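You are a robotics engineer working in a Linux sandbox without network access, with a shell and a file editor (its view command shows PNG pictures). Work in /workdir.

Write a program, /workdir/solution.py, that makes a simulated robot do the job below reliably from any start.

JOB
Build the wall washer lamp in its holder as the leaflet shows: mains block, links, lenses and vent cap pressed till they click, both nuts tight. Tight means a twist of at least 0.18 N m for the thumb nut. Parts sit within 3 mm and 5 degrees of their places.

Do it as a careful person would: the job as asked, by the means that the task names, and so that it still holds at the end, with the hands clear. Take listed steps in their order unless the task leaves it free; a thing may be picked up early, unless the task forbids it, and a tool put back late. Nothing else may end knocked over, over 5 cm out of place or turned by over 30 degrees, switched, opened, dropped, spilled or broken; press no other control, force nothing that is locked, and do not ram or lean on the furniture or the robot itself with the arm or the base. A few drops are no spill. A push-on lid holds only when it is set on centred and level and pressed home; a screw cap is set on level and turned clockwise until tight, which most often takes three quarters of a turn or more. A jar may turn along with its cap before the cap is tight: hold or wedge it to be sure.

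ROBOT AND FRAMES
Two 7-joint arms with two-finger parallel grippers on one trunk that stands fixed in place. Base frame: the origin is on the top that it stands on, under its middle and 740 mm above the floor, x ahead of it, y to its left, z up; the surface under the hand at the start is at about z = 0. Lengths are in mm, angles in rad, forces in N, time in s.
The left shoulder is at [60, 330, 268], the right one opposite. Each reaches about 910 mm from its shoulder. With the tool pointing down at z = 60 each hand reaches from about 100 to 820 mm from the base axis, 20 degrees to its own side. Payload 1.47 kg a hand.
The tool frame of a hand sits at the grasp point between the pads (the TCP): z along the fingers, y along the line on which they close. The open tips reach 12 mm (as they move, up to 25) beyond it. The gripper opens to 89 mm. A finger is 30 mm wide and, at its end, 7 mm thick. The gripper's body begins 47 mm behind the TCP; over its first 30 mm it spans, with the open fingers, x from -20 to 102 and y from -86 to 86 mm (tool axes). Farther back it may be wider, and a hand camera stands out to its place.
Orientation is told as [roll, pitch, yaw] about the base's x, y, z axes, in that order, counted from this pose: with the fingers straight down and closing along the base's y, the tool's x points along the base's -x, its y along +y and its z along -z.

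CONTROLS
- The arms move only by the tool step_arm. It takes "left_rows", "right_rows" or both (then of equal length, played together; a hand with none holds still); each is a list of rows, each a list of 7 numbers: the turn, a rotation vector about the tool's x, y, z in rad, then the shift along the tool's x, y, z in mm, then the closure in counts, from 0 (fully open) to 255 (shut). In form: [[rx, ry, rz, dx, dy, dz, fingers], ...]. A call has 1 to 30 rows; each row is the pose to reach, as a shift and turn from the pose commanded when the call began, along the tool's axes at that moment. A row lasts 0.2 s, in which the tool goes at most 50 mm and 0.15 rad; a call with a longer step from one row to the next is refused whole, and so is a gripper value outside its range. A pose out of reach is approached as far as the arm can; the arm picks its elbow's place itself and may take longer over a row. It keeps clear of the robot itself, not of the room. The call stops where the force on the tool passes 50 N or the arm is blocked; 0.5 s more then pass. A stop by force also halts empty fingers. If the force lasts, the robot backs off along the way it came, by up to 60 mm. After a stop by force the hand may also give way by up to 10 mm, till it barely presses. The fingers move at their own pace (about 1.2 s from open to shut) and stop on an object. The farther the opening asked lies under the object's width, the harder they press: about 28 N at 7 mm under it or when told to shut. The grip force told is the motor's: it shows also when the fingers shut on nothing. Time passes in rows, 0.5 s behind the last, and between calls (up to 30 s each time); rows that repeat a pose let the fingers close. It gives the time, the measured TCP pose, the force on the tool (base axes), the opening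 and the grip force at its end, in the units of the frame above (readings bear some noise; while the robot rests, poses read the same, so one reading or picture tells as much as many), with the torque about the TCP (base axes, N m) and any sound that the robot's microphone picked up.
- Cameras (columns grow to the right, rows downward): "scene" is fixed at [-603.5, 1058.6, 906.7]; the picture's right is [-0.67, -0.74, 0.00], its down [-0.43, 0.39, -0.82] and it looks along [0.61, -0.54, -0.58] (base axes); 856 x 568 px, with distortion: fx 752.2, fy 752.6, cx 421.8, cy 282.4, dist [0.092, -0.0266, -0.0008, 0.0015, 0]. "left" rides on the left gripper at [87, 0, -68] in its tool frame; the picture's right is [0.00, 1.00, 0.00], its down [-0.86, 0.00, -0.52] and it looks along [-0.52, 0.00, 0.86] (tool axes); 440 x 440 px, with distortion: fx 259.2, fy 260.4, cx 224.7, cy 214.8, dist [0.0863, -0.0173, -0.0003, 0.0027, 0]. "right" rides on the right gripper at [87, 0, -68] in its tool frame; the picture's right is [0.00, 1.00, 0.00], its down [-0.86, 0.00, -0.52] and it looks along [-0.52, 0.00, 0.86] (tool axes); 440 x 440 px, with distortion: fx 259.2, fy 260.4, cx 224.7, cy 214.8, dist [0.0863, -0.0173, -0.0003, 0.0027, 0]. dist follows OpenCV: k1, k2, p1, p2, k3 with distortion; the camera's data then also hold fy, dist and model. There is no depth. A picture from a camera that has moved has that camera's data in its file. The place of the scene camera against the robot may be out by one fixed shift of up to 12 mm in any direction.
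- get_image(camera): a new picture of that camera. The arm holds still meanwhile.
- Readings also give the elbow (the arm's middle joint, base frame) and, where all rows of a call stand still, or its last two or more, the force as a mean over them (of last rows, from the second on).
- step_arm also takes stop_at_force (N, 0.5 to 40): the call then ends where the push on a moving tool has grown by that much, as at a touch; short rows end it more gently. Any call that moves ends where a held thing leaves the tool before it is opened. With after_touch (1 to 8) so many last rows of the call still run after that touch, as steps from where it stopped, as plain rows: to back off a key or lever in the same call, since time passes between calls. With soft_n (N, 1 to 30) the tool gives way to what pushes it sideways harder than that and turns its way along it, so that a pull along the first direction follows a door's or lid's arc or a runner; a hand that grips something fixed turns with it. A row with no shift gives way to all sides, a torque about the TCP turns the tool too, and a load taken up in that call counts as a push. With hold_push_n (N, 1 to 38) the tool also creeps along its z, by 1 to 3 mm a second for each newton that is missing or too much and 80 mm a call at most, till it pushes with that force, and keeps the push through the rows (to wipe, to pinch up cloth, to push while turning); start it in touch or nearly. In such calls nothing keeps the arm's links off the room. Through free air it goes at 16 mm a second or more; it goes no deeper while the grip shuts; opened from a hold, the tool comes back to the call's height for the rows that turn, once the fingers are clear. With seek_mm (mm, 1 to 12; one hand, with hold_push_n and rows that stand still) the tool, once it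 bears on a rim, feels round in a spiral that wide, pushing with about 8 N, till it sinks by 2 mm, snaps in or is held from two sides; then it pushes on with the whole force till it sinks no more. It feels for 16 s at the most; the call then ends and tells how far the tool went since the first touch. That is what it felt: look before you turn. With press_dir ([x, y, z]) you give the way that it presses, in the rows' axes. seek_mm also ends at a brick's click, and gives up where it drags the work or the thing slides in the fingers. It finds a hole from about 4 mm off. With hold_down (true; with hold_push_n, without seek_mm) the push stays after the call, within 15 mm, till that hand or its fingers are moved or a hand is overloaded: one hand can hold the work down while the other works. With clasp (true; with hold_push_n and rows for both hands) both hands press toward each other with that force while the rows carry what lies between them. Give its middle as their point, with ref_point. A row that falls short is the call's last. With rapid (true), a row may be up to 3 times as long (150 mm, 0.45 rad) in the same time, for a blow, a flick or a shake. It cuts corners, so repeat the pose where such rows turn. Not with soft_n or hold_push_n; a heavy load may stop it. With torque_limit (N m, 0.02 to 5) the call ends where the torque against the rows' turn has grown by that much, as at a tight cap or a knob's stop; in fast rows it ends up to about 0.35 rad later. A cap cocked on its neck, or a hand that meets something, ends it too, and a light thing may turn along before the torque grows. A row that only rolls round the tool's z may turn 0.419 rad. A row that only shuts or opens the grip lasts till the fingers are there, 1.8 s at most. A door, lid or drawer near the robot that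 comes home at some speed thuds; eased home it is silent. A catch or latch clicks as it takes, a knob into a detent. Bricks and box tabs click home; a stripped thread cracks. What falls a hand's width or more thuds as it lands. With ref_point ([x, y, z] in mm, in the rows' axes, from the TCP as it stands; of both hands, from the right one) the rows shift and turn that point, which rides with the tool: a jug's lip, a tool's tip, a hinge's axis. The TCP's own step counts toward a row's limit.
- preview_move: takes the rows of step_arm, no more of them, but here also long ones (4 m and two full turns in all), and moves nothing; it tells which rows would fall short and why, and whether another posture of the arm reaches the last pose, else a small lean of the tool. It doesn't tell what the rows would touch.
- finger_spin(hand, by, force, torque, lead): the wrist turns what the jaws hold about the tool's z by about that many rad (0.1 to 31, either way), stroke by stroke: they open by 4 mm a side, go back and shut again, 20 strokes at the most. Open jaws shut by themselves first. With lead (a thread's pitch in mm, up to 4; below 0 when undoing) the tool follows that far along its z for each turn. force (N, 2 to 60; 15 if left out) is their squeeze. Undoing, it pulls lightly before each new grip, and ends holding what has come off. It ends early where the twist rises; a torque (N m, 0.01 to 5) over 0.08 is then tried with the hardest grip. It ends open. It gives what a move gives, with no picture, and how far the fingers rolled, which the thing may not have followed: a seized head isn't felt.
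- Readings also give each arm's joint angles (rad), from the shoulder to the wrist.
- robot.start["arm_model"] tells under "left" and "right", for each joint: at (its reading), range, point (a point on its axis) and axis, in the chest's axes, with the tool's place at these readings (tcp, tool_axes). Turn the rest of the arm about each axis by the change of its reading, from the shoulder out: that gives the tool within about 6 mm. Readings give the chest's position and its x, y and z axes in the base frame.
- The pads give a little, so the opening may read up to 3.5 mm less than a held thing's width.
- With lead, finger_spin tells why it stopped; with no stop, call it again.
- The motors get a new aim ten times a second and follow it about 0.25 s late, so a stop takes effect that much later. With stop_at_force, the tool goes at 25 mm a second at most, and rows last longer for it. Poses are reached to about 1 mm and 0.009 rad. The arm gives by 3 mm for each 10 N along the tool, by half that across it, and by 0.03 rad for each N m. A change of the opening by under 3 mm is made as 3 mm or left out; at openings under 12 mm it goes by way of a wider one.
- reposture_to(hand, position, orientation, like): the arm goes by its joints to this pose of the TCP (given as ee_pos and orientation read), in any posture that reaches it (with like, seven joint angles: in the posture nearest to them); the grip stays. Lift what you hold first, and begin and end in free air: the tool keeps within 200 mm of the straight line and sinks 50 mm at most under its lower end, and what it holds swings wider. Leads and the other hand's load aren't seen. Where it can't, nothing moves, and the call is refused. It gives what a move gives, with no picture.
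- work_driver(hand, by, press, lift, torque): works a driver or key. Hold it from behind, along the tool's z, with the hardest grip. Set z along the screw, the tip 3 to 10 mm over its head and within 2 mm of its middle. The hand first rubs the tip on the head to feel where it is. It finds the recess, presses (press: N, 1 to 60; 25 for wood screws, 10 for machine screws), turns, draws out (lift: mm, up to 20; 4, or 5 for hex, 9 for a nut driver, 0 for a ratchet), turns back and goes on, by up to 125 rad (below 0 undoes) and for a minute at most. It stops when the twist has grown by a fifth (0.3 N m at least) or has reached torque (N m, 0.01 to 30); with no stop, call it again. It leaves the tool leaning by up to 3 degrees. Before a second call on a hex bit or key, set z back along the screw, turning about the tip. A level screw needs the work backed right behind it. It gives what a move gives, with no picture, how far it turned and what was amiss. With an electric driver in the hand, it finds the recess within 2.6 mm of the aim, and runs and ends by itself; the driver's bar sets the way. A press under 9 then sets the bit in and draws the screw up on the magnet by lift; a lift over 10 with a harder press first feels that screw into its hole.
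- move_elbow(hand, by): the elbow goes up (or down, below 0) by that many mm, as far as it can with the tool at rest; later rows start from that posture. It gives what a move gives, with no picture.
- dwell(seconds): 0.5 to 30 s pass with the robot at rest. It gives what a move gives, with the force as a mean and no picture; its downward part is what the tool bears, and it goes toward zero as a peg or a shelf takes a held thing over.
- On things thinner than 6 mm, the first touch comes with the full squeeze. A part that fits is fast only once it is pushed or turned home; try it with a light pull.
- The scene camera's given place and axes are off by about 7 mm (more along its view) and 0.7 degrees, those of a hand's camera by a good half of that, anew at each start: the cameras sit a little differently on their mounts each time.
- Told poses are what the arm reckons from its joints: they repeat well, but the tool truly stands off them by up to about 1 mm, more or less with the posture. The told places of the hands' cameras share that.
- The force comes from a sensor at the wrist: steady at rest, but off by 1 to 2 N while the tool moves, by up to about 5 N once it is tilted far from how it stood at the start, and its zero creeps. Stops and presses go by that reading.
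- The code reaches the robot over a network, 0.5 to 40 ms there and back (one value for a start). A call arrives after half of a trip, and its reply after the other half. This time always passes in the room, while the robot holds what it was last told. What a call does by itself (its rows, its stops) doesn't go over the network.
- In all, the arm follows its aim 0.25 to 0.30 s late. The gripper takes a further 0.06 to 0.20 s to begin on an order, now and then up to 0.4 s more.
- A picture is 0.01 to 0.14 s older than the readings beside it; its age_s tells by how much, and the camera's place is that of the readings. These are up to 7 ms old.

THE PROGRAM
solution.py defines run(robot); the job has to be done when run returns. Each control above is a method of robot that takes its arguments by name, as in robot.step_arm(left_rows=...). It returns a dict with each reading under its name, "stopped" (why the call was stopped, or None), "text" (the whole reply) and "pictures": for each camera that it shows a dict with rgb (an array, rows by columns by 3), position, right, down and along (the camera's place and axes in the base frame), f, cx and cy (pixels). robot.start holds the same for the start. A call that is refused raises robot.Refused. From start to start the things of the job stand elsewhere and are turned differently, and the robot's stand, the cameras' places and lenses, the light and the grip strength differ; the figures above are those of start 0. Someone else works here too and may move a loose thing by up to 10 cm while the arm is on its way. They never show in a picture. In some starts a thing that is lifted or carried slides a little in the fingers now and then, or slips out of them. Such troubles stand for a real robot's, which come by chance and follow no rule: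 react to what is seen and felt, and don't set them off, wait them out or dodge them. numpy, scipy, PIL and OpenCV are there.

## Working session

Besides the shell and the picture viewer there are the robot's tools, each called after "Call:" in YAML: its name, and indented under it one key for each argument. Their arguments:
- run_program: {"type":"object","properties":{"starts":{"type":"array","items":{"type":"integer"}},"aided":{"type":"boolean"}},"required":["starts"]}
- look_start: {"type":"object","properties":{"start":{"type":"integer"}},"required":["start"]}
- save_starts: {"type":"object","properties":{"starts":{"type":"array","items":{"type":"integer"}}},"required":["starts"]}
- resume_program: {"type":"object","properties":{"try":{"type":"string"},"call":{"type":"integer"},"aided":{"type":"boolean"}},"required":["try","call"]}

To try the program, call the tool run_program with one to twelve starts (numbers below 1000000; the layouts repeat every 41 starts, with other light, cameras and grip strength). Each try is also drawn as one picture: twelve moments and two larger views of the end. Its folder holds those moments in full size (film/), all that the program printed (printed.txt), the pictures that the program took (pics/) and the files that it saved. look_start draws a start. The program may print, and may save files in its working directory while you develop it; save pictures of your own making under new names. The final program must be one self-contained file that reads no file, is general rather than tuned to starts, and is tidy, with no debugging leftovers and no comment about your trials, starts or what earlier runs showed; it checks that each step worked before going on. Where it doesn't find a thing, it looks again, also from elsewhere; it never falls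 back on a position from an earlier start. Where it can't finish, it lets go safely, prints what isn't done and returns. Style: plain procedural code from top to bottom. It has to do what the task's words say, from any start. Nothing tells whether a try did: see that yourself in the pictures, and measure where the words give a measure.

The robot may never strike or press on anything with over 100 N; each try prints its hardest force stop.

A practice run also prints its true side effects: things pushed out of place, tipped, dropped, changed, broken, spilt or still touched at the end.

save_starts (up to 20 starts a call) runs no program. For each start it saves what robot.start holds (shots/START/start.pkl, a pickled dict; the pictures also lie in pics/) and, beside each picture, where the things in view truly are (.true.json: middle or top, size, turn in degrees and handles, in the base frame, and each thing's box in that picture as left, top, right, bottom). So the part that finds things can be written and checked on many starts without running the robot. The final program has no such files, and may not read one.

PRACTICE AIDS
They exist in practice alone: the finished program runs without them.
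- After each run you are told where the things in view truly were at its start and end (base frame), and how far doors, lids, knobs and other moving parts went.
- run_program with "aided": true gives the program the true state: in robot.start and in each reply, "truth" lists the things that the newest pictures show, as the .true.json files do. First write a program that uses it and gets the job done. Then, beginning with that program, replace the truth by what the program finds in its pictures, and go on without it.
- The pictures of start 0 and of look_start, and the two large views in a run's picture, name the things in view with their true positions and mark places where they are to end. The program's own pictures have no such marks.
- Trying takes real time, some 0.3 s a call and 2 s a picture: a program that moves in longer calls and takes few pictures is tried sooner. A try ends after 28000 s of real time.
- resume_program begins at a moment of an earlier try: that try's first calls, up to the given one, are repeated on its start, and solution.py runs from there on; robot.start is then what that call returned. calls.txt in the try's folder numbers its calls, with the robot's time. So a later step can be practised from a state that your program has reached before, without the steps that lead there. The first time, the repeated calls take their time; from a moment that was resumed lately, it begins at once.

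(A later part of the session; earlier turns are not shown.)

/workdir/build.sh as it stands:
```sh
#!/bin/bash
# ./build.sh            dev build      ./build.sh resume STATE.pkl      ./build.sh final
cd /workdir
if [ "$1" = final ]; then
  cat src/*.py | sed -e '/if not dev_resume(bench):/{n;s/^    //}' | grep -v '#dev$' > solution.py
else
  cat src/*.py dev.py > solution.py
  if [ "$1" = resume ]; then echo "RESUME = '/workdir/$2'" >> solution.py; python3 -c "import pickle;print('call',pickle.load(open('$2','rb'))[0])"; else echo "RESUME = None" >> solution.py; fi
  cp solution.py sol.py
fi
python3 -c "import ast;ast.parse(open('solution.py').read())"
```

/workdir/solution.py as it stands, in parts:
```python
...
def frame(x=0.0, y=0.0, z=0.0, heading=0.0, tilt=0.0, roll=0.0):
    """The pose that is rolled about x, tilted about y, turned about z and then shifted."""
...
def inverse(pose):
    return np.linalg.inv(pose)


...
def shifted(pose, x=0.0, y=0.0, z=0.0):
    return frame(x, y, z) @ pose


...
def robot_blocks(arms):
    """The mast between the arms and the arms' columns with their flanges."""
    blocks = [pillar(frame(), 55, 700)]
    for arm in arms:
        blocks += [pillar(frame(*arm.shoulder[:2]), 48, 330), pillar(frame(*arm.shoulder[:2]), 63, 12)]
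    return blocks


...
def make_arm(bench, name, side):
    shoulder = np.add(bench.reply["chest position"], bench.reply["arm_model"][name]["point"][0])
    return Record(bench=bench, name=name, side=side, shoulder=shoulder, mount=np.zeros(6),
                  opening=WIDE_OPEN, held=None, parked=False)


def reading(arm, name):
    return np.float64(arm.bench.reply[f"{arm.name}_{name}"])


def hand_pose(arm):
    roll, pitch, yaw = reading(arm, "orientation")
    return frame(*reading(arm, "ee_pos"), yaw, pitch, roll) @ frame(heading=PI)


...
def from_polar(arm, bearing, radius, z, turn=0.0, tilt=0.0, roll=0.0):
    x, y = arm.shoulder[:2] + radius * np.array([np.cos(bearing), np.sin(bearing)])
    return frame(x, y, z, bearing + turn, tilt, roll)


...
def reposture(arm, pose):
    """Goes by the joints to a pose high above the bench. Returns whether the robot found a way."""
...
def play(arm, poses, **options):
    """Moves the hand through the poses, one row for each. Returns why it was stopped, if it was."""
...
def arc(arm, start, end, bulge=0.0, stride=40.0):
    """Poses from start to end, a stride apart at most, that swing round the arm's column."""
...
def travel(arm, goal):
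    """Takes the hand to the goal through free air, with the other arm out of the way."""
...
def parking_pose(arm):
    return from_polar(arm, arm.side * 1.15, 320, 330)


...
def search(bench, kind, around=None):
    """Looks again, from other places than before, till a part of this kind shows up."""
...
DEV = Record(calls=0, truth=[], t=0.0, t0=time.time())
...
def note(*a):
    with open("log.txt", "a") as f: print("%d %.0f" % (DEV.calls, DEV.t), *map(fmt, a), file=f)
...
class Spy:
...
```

View /workdir/v/m.png

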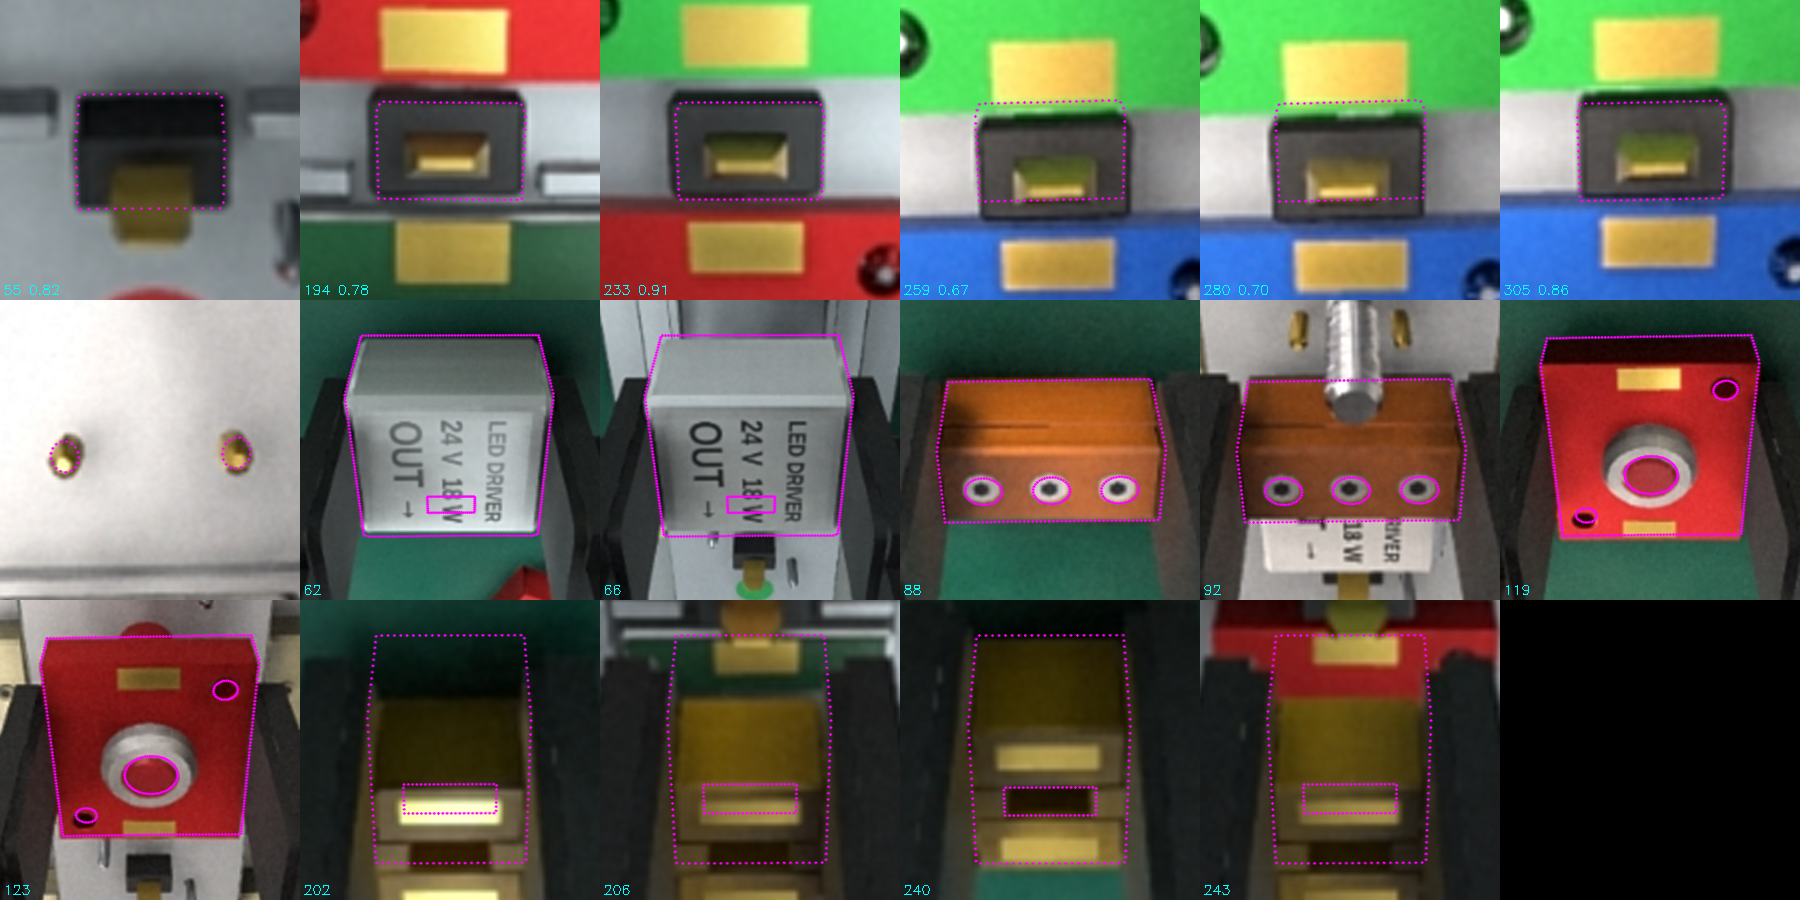

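```bash
cd /workdir && ./build.sh && cat > exp2.py <<'EOF'
def extra(r): return [l for l in r["text"].split("\n") if not l.startswith(("t:","left","right","chest"))]
def rows_to(arm, poses):
    back=inverse(hand_pose(arm)); return [(np.r_[Rotation.from_matrix((back@p)[:3,:3]).as_rotvec(),(back@p)[:3,3]]*[1,-1,-1,1,-1,-1]).tolist()+[0] for p in poses]
def run(robot):
    robot=Spy(robot)
    b = Record(robot=robot, reply=robot.start, heard="", lamp=None, loose=[], built=[], lost=None, searches=0)
    L,R=b.arms = [make_arm(b, "left", 1), make_arm(b, "right", -1)]
    b.tall = robot_blocks(b.arms)
    for a in b.arms: a.parked=reposture(a,parking_pose(a))
    travel(R,frame(330,100,200,1.0)); note("q",reading(R,"joint angles"),reading(R,"elbow"))
    b.reply=robot.move_elbow(hand="right",by=300); note("q",reading(R,"joint angles"),reading(R,"elbow"),extra(b.reply),reading(R,"ee_pos"))
    for be in (10,-20,-50,-80,-110):
        for hd in (0,1.57):
            ps=[frame(60+r*np.cos(np.radians(be)),330+r*np.sin(np.radians(be)),30,hd+(0 if hd else 0.0)) for r in range(190,80,-10)]
            r=robot.preview_move(right_rows=rows_to(R,ps)); note(be,hd,r["text"][:420])
    for be in (0,60,-60):
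        ps=[frame(r*np.cos(np.radians(be)),r*np.sin(np.radians(be)),30,1.57) for r in range(160,60,-10)]
        r=robot.preview_move(right_rows=rows_to(R,ps)); note("pole",be,r["text"][:420])
    travel(R,from_polar(R,0,300,300,1.57))
    b.reply=robot.move_elbow(hand="right",by=300); note("q",reading(R,"joint angles"),reading(R,"elbow"),extra(b.reply))
    r=robot.preview_move(right_rows=rows_to(R,[from_polar(R,0,r,54,1.57) for r in range(220,100,-10)])); note("own",r["text"][:600])
    for like in ([0.1,0.0,-0.2,1.6,2.8,-1.5,-1.57],):
        t=DEV.t
        b.reply=robot.reposture_to(hand="right",position=[360,-330,260],orientation=[0,0,-1.57],like=like); note("flip",reading(R,"joint angles"),reading(R,"elbow"),extra(b.reply),DEV.t-t)
    r=robot.preview_move(right_rows=rows_to(R,[from_polar(R,0,r,54,1.57) for r in range(220,90,-10)])); note("own",r["text"][:600])
    for goal in (from_polar(R,0,170,120,1.57),from_polar(R,1.0,400,120,0.6),from_polar(R,-0.7,400,120,2.4),from_polar(R,0,170,120,1.57)):
        s=play(R,arc(R,hand_pose(R),goal)+[goal]); note("go",s,reading(R,"joint angles"),reading(R,"elbow"),reading(R,"ee_pos"),goal[:3,3],extra(b.reply))
        b.reply=robot.move_elbow(hand="right",by=300); note("q",reading(R,"joint angles"),reading(R,"elbow"),extra(b.reply))
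EOF
cat exp2.py >> solution.py
```

```text
(no output)
```

Call:
run_program:
  starts: [3]

```text
start 3: the program ran to its end; ended at 37 s after 31 calls; force stops 0; side effects: none; picture: runs/014_start3/film.png
truly, at the start (base frame, mm): led driver middle [407.0, 311.0, 11.0], turned -146.0 degrees; led module middle [348.0, 237.0, 7.0], turned -173.0 degrees; reflector middle [357.0, -439.0, 10.0], turned -105.0 degrees; led module middle [417.0, 535.0, 7.0], turned -40.0 degrees; reflector middle [261.0, -241.0, 10.0], turned -129.0 degrees; led module middle [205.0, 341.0, 7.0], turned -128.0 degrees; reflector middle [115.0, -102.0, 10.0], turned 149.0 degrees; lamp cover middle [427.0, -19.0, 26.0], turned -89.0 degrees; mains block middle [162.0, 167.0, 9.0], turned -76.0 degrees; collimator lens middle [485.0, -317.0, 8.0], turned -3.0 degrees; bridge link middle [294.0, 394.0, 7.0], turned -170.0 degrees; collimator lens middle [404.0, -338.0, 8.0], turned 129.0 degrees; bridge link middle [494.0, 323.0, 7.0], turned -144.0 degrees; collimator lens middle [195.0, -251.0, 8.0], turned 83.0 degrees; thumb nut middle [396.0, -234.0, 9.0], turned 6.0 degrees; vent cap middle [433.0, -417.0, 8.0], turned -172.0 degrees
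truly, at the end (base frame, mm): led driver middle [407.0, 311.0, 11.0], turned -146.0 degrees; led module middle [348.0, 237.0, 7.0], turned -173.0 degrees; reflector middle [357.0, -439.0, 10.0], turned -105.0 degrees; led module middle [417.0, 535.0, 7.0], turned -40.0 degrees; reflector middle [261.0, -241.0, 10.0], turned -129.0 degrees; led module middle [205.0, 341.0, 7.0], turned -128.0 degrees; reflector middle [115.0, -102.0, 10.0], turned 149.0 degrees; lamp cover middle [427.0, -19.0, 26.0], turned -89.0 degrees; mains block middle [162.0, 167.0, 9.0], turned -76.0 degrees; collimator lens middle [485.0, -317.0, 8.0], turned -3.0 degrees; bridge link middle [294.0, 394.0, 7.0], turned -170.0 degrees; collimator lens middle [404.0, -338.0, 8.0], turned 129.0 degrees; bridge link middle [494.0, 323.0, 7.0], turned -144.0 degrees; collimator lens middle [195.0, -251.0, 8.0], turned 83.0 degrees; thumb nut middle [161.0, -408.0, 9.0], turned -69.0 degrees; thumb nut middle [396.0, -234.0, 9.0], turned 6.0 degrees
```

```bash
cd /workdir && cut -c1-520 $(ls -d runs/*/ | tail -1)log.txt
```

```text
4 14 q [ 0.04  0.28  1.06  1.94 -0.28  1.08  0.22] [ 164. -281.  542.]
5 15 q [ 0.25  0.21  0.81  1.94 -0.17  1.06  0.14] [ 142.9 -269.   547. ] () [330.3  99.8 201.2]
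6 15 10 0 right hand would fall short: row 2, 3, 4, 5, 6, 7, 8, 9, 10, 11 (row 2: the arm would meet the other arm; short by 10.0 mm and 0.0 rad; no clear posture reaches the last pose from here)
7 15 10 1.57 right hand would fall short: row 1, 2, 3, 4, 5, 6, 7, 8, 9, 10, 11 (row 1: the arm would meet the other arm; short by 12.0 mm and 0.017 rad; no clear posture reaches the last pose from here)
8 15 -20 0 right hand would fall short: row 3, 4, 5, 6, 7, 8, 9, 10, 11 (row 3: the arm would meet the other arm; short by 5.0 mm and 0.0 rad; no clear posture reaches the last pose from here)
9 15 -20 1.57 right hand would fall short: row 3, 4, 5, 6, 7, 8, 9, 10, 11 (row 3: the arm would meet the other arm; short by 5.0 mm and 0.0 rad; no clear posture reaches the last pose from here)
10 15 -50 0 right hand would fall short: row 3, 4, 5, 6, 7, 8, 9, 10, 11 (row 3: the arm would meet the other arm; short by 7.0 mm and 0.0 rad; no clear posture reaches the last pose from here)
11 15 -50 1.57 right hand would fall short: row 3, 4, 5, 6, 7, 8, 9, 10, 11 (row 3: the arm would meet the other arm; short by 6.0 mm and 0.0 rad; no clear posture reaches the last pose from here)
12 15 -80 0 right hand would fall short: row 4, 5, 6, 7, 8, 9, 10, 11 (row 4: the arm would meet the other arm; short by 6.0 mm and 0.0 rad; no clear posture reaches the last pose from here)
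13 15 -80 1.57 right hand would fall short: row 4, 5, 6, 7, 8, 9, 10, 11 (row 4: the arm would meet the other arm; short by 10.0 mm and 0.0 rad; no clear posture reaches the last pose from here)
14 15 -110 0 right hand would fall short: row 5, 6, 7, 8, 9, 10, 11 (row 5: the arm would meet the robot's body; short by 9.0 mm and 0.0 rad; no clear posture reaches the last pose from here)
15 15 -110 1.57 right hand would fall short: row 3, 4, 5, 6, 7, 8, 9, 10, 11 (row 3: the arm would meet the robot's body; short by 4.0 mm and 0.0 rad; no clear posture reaches the last pose from here)
16 15 pole 0 right hand would fall short: row 6, 7, 8, 9, 10 (row 6: the arm would meet the robot's body; short by 6.0 mm and 0.0 rad; no clear posture reaches the last pose from here)
17 15 pole 60 right hand would fall short: row 10 (row 10: the arm would meet the robot's body; short by 10.0 mm and 0.0 rad; no clear posture reaches the last pose from here)
18 15 pole -60 right hand would fall short: row 1, 10 (row 1: the arm would meet the robot's body; short by 6.0 mm and 0.017 rad; no clear posture reaches the last pose from here)
20 20 q [-0.09 -0.61  0.06  2.38  0.04  1.38 -1.61] [ -63.9 -316.2  538.1] ()
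21 20 own right hand would fall short: row 7, 8, 9, 10, 11, 12 (row 7: joint 2, 4 at its end (1 is at the shoulder); short by 7.0 mm and 0.0 rad; no clear posture reaches the last pose from here)
22 21 flip [-0.08 -0.62  0.07  2.5   0.04  1.26 -1.61] [ -66.1 -317.1  537. ] () 0.90
23 21 own right hand would fall short: row 7, 8, 9, 10, 11, 12, 13 (row 7: joint 4 at its end (1 is at the shoulder); short by 9.0 mm and 0.0 rad; no clear posture reaches the last pose from here)
24 23 go None [-0.04 -1.19  0.05  3.15  0.06  1.18 -1.62] [-191.9 -316.   427.2] [ 229.9 -330.   119.5] [ 230.  -330.2  120. ] ()
25 24 q [-0.04 -1.19  0.05  3.15  0.06  1.18 -1.62] [-192.  -315.9  426. ] ()
26 27 go None [ 0.28 -0.08  0.72  2.45  0.07  0.76 -0.65] [  66.1 -292.   562.9] [276.    6.6 119.2] [276.12   6.39 120.  ] ()
27 28 q [ 0.28 -0.08  0.72  2.45  0.07  0.76 -0.65] [  66.1 -292.   562.9] ()
28 32 go None [-0.46 -0.06 -0.24  2.45 -0.01  0.75 -2.39] [  84.2 -355.9  564. ] [ 367.5 -587.6  118.9] [ 365.94 -587.89  120.  ] ()
29 33 q [-0.46 -0.06 -0.24  2.45 -0.01  0.75 -2.39] [  84.2 -355.9  564. ] ()
30 36 go None [-0.16 -1.21  0.21  3.15  0.21  1.2  -1.74] [-191. -278.  419.] [ 229.5 -331.4  119.5] [ 230.  -330.2  120. ] ()
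31 37 q [-0.16 -1.21  0.21  3.15  0.21  1.2  -1.74] [-190.8 -278.   420. ] ()
```

```bash
cd /workdir && ./build.sh && python3 - <<'EOF'
s=open('exp2.py').read()
s=s[:s.index('    travel(R,frame(330')]
s=s.replace('.tolist()+[0]','.tolist()+[130]')
s+='''    import re
    def probe(c,be,turn,tilt,rs):
        be=np.radians(be)
        ps=[frame(c[0]+r*np.cos(be),c[1]+r*np.sin(be),4,be+turn,tilt)@frame(0,0,24) for r in rs]
        up=shifted(ps[0],z=150)
        t=robot.preview_move(right_rows=rows_to(R,[shifted(up,60*np.cos(be),60*np.sin(be)),up]+ps))["text"]
        m=re.search(r"\\(row (\\d+): ([^;]*);( short by [\\d.]+)?",t)
        return "all" if not m else "%d(%s)"%(rs[max(int(m.group(1))-3,0)]+(1000 if int(m.group(1))<3 else 0),m.group(2)[-9:])
    R.opening=44; travel(R,frame(300,-50,250,0.6))
    for be in (0,30,-30,60,-60,90):
        note("pole",be,[(turn,tilt,probe((0,0),be,turn,tilt,list(range(150,55,-5)))) for turn,tilt in ((0,0),(0.8,0),(-0.8,0),(1.57,0),(0,0.26),(0,0.52),(0.8,0.4),(-0.8,0.4))])
    for be in (-30,-90):
        note("other",be,[(turn,tilt,probe((60,330),be,turn,tilt,list(range(200,70,-5)))) for turn,tilt in ((0,0),(0,0.26),(0,0.52),(0.8,0.4),(1.57,0))])
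    travel(R,frame(330,-330,250,0.0))
    for be in (0,70):
        note("own",be,[(turn,tilt,probe((60,-330),be,turn,tilt,list(range(200,65,-5)))) for turn,tilt in ((0,0),(0,0.26),(0,0.4),(0,0.52),(0.4,0.52),(0.8,0.4),(0.8,0.52),(-0.8,0.52))])
'''
open('exp3.py','w').write(s)
EOF
cat exp3.py >> solution.py
```

```text
(no output)
```

Call:
run_program:
  starts: [3]
  aided: true

```text
start 3: the program ran to its end; ended at 16 s after 78 calls; force stops 0; side effects: none; picture: runs/015_start3/film.png
truly, at the start (base frame, mm): led driver middle [407.0, 311.0, 11.0], turned -146.0 degrees; led module middle [348.0, 237.0, 7.0], turned -173.0 degrees; reflector middle [357.0, -439.0, 10.0], turned -105.0 degrees; led module middle [417.0, 535.0, 7.0], turned -40.0 degrees; reflector middle [261.0, -241.0, 10.0], turned -129.0 degrees; led module middle [205.0, 341.0, 7.0], turned -128.0 degrees; reflector middle [115.0, -102.0, 10.0], turned 149.0 degrees; lamp cover middle [427.0, -19.0, 26.0], turned -89.0 degrees; mains block middle [162.0, 167.0, 9.0], turned -76.0 degrees; collimator lens middle [485.0, -317.0, 8.0], turned -3.0 degrees; bridge link middle [294.0, 394.0, 7.0], turned -170.0 degrees; collimator lens middle [404.0, -338.0, 8.0], turned 129.0 degrees; bridge link middle [494.0, 323.0, 7.0], turned -144.0 degrees; collimator lens middle [195.0, -251.0, 8.0], turned 83.0 degrees; thumb nut middle [396.0, -234.0, 9.0], turned 6.0 degrees; vent cap middle [433.0, -417.0, 8.0], turned -172.0 degrees
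truly, at the end (base frame, mm): led driver middle [407.0, 311.0, 11.0], turned -146.0 degrees; led module middle [348.0, 237.0, 7.0], turned -173.0 degrees; reflector middle [357.0, -439.0, 10.0], turned -105.0 degrees; led module middle [417.0, 535.0, 7.0], turned -40.0 degrees; reflector middle [261.0, -241.0, 10.0], turned -129.0 degrees; led module middle [205.0, 341.0, 7.0], turned -128.0 degrees; reflector middle [115.0, -102.0, 10.0], turned 149.0 degrees; lamp cover middle [427.0, -19.0, 26.0], turned -89.0 degrees; mains block middle [162.0, 167.0, 9.0], turned -76.0 degrees; collimator lens middle [485.0, -317.0, 8.0], turned -3.0 degrees; bridge link middle [294.0, 394.0, 7.0], turned -170.0 degrees; collimator lens middle [404.0, -338.0, 8.0], turned 129.0 degrees; bridge link middle [494.0, 323.0, 7.0], turned -144.0 degrees; collimator lens middle [195.0, -251.0, 8.0], turned 83.0 degrees; thumb nut middle [161.0, -408.0, 9.0], turned -69.0 degrees; thumb nut middle [396.0, -234.0, 9.0], turned 6.0 degrees
```

```bash
cd /workdir && cut -c1-520 $(ls -d runs/*/ | tail -1)log.txt
```

```text
11 12 pole 0 ((0 0 70(ot's body)) (0.80 0 85(ot's body)) (-0.80 0 80(ot's body)) (1.57 0 100(ot's body)) (0 0.26 all) (0 0.52 all) (0.80 0.40 70(ot's body)) (-0.80 0.40 70(ot's body)))
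19 12 pole 30 ((0 0 70(ot's body)) (0.80 0 85(ot's body)) (-0.80 0 85(ot's body)) (1.57 0 100(ot's body)) (0 0.26 all) (0 0.52 all) (0.80 0.40 150(other arm)) (-0.80 0.40 70(ot's body)))
27 12 pole -30 ((0 0 65(ot's body)) (0.80 0 80(ot's body)) (-0.80 0 80(ot's body)) (1.57 0 100(ot's body)) (0 0.26 all) (0 0.52 all) (0.80 0.40 70(ot's body)) (-0.80 0.40 150(ot's body)))
35 12 pole 60 ((0 0 1150(other arm)) (0.80 0 1150(other arm)) (-0.80 0 1150(other arm)) (1.57 0 1150(other arm)) (0 0.26 1150(other arm)) (0 0.52 1150(other arm)) (0.80 0.40 1150(other arm)) (-0.80 0.40 1150(other arm)))
43 12 pole -60 ((0 0 150(ot's body)) (0.80 0 80(ot's body)) (-0.80 0 1150(ot's body)) (1.57 0 100(ot's body)) (0 0.26 150(ot's body)) (0 0.52 1150(ot's body)) (0.80 0.40 70(ot's body)) (-0.80 0.40 1150(ot's body)))
51 12 pole 90 ((0 0 1150(other arm)) (0.80 0 1150(other arm)) (-0.80 0 1150(other arm)) (1.57 0 1150(other arm)) (0 0.26 1150(other arm)) (0 0.52 1150(other arm)) (0.80 0.40 1150(other arm)) (-0.80 0.40 1150(other arm)))
56 12 other -30 ((0 0 175(other arm)) (0 0.26 105(other arm)) (0 0.52 75(ot's body)) (0.80 0.40 100(other arm)) (1.57 0 175(other arm)))
61 12 other -90 ((0 0 145(other arm)) (0 0.26 200(ot's body)) (0 0.52 200(ot's body)) (0.80 0.40 85(ot's body)) (1.57 0 150(other arm)))
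70 16 own 0 ((0 0 175(ot's body)) (0 0.26 100(ot's body)) (0 0.40 80(ot's body)) (0 0.52 75(ot's body)) (0.40 0.52 85(ot's body)) (0.80 0.40 100(ot's body)) (0.80 0.52 100(ot's body)) (-0.80 0.52 100(ot's body)))
78 16 own 70 ((0 0 170(shoulder))) (0 0.26 100(ot's body)) (0 0.40 70(ot's body)) (0 0.52 70(ot's body)) (0.40 0.52 all) (0.80 0.40 80(ot's body)) (0.80 0.52 80(ot's body)) (-0.80 0.52 90(ot's body)))
```

```bash
cd /workdir && ls && cat build.sh && wc -l src/* && cat dev.py
```

```text
build.sh
cal0.py
cal1.py
cal5.npy
dev.py
exp1.py
exp2.py
exp3.py
geo.py
kin0.py
lamps.pkl
mont.py
mos.py
pics
runs
shots
side.py
sol.py
solution.py
src
start0
stats.py
t1.py
t2.py
t3.py
t4.py
t5.py
t6.py
t7.py
t8.py
v
vt.py
xlib.py
#!/bin/bash
# ./build.sh            dev build      ./build.sh resume STATE.pkl      ./build.sh final
cd /workdir
if [ "$1" = final ]; then
  cat src/*.py | sed -e '/if not dev_resume(bench):/{n;s/^    //}' | grep -v '#dev$' > solution.py
else
  cat src/*.py dev.py > solution.py
  if [ "$1" = resume ]; then echo "RESUME = '/workdir/$2'" >> solution.py; python3 -c "import pickle;print('call',pickle.load(open('$2','rb'))[0])"; else echo "RESUME = None" >> solution.py; fi
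  cp solution.py sol.py
fi
python3 -c "import ast;ast.parse(open('solution.py').read())"
  122 src/1_base.py
  246 src/2_vision.py
   89 src/3_room.py
  208 src/4_arm.py
  157 src/5_find.py
  129 src/6_look.py
  187 src/7_pick.py
  133 src/8_build.py
 1271 total


# ---- dev hooks
import os, pickle, time, traceback, glob
np.set_printoptions(precision=2, suppress=True, linewidth=250)
DEV = Record(calls=0, truth=[], t=0.0, t0=time.time())
def fmt(a):
    if isinstance(a, (float, np.floating)): return "%.2f" % a
    if isinstance(a, (list, tuple)): return "(" + " ".join(fmt(x) for x in a) + ")"
    return str(a)
def note(*a):
    with open("log.txt", "a") as f: print("%d %.0f" % (DEV.calls, DEV.t), *map(fmt, a), file=f)
def truth_near(pose, name=""):
    key = name.split()[-1] if name else ""
    key = {"block": "mains"}.get(key, key)
    T = [t for t in DEV.truth if key in t["name"]]
    if not T: return ""
    t = min(T, key=lambda t: np.hypot(*(np.array(t["centre"][:2]) - pose[:2, 3])))
    return "| T %s %s yaw %s tilt %s z %s" % (t["name"], t["centre"][:2], t["yaw"], t["tilt"], t["foot_top_z"])
class Spy:
    def __init__(s, r): s.r = r; s.start = r.start; s.Refused = r.Refused
    def __getattr__(s, n):
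        f = getattr(s.r, n)
        def g(**k):
            DEV.calls += 1
            r = f(**k)
            DEV.t = r.get("t", DEV.t)
            if n == "get_image":
                DEV.truth = r.get("truth", [])
                if DEV.truth:
                    with open("truth.txt", "a") as o: print(repr((DEV.calls, DEV.truth)), file=o)
            h = [l for l in r["text"].splitlines() if l.startswith("heard") and "snap" not in l]
            if h or (r.get("stopped") and "as much as was asked" not in r["stopped"]): note("!!", n, h, r.get("stopped"))
            return r
        return g
def dev_checkpoint(bench):
    keep = {k: v for k, v in vars(bench).items() if k not in ("robot", "reply", "arms")}
    keep["arms_"] = [{k: v for k, v in vars(a).items() if k != "bench"} for a in bench.arms]
    pickle.dump((DEV.calls, keep), open("state_%02d.pkl" % len(bench.built), "wb"))
    note("checkpoint", len(bench.built), "real", round(time.time() - DEV.t0))
def dev_resume(bench):
    if not RESUME: return False
    DEV.calls, keep = pickle.load(open(RESUME, "rb"))
    for a, d in zip(bench.arms, keep.pop("arms_")): vars(a).update(d)
    vars(bench).update(keep)
    return True
_run = run
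def run(robot):
    spy = Spy(robot)
    if "arm_model" not in spy.start: spy.start = dict(spy.start, arm_model={s: {"point": [[60, y, 0]]} for s, y in (("left", 330), ("right", -330))})
    try: _run(spy)
    except Exception:
        note(traceback.format_exc()); print(traceback.format_exc()[-600:])
    note("end real", round(time.time() - DEV.t0))
```

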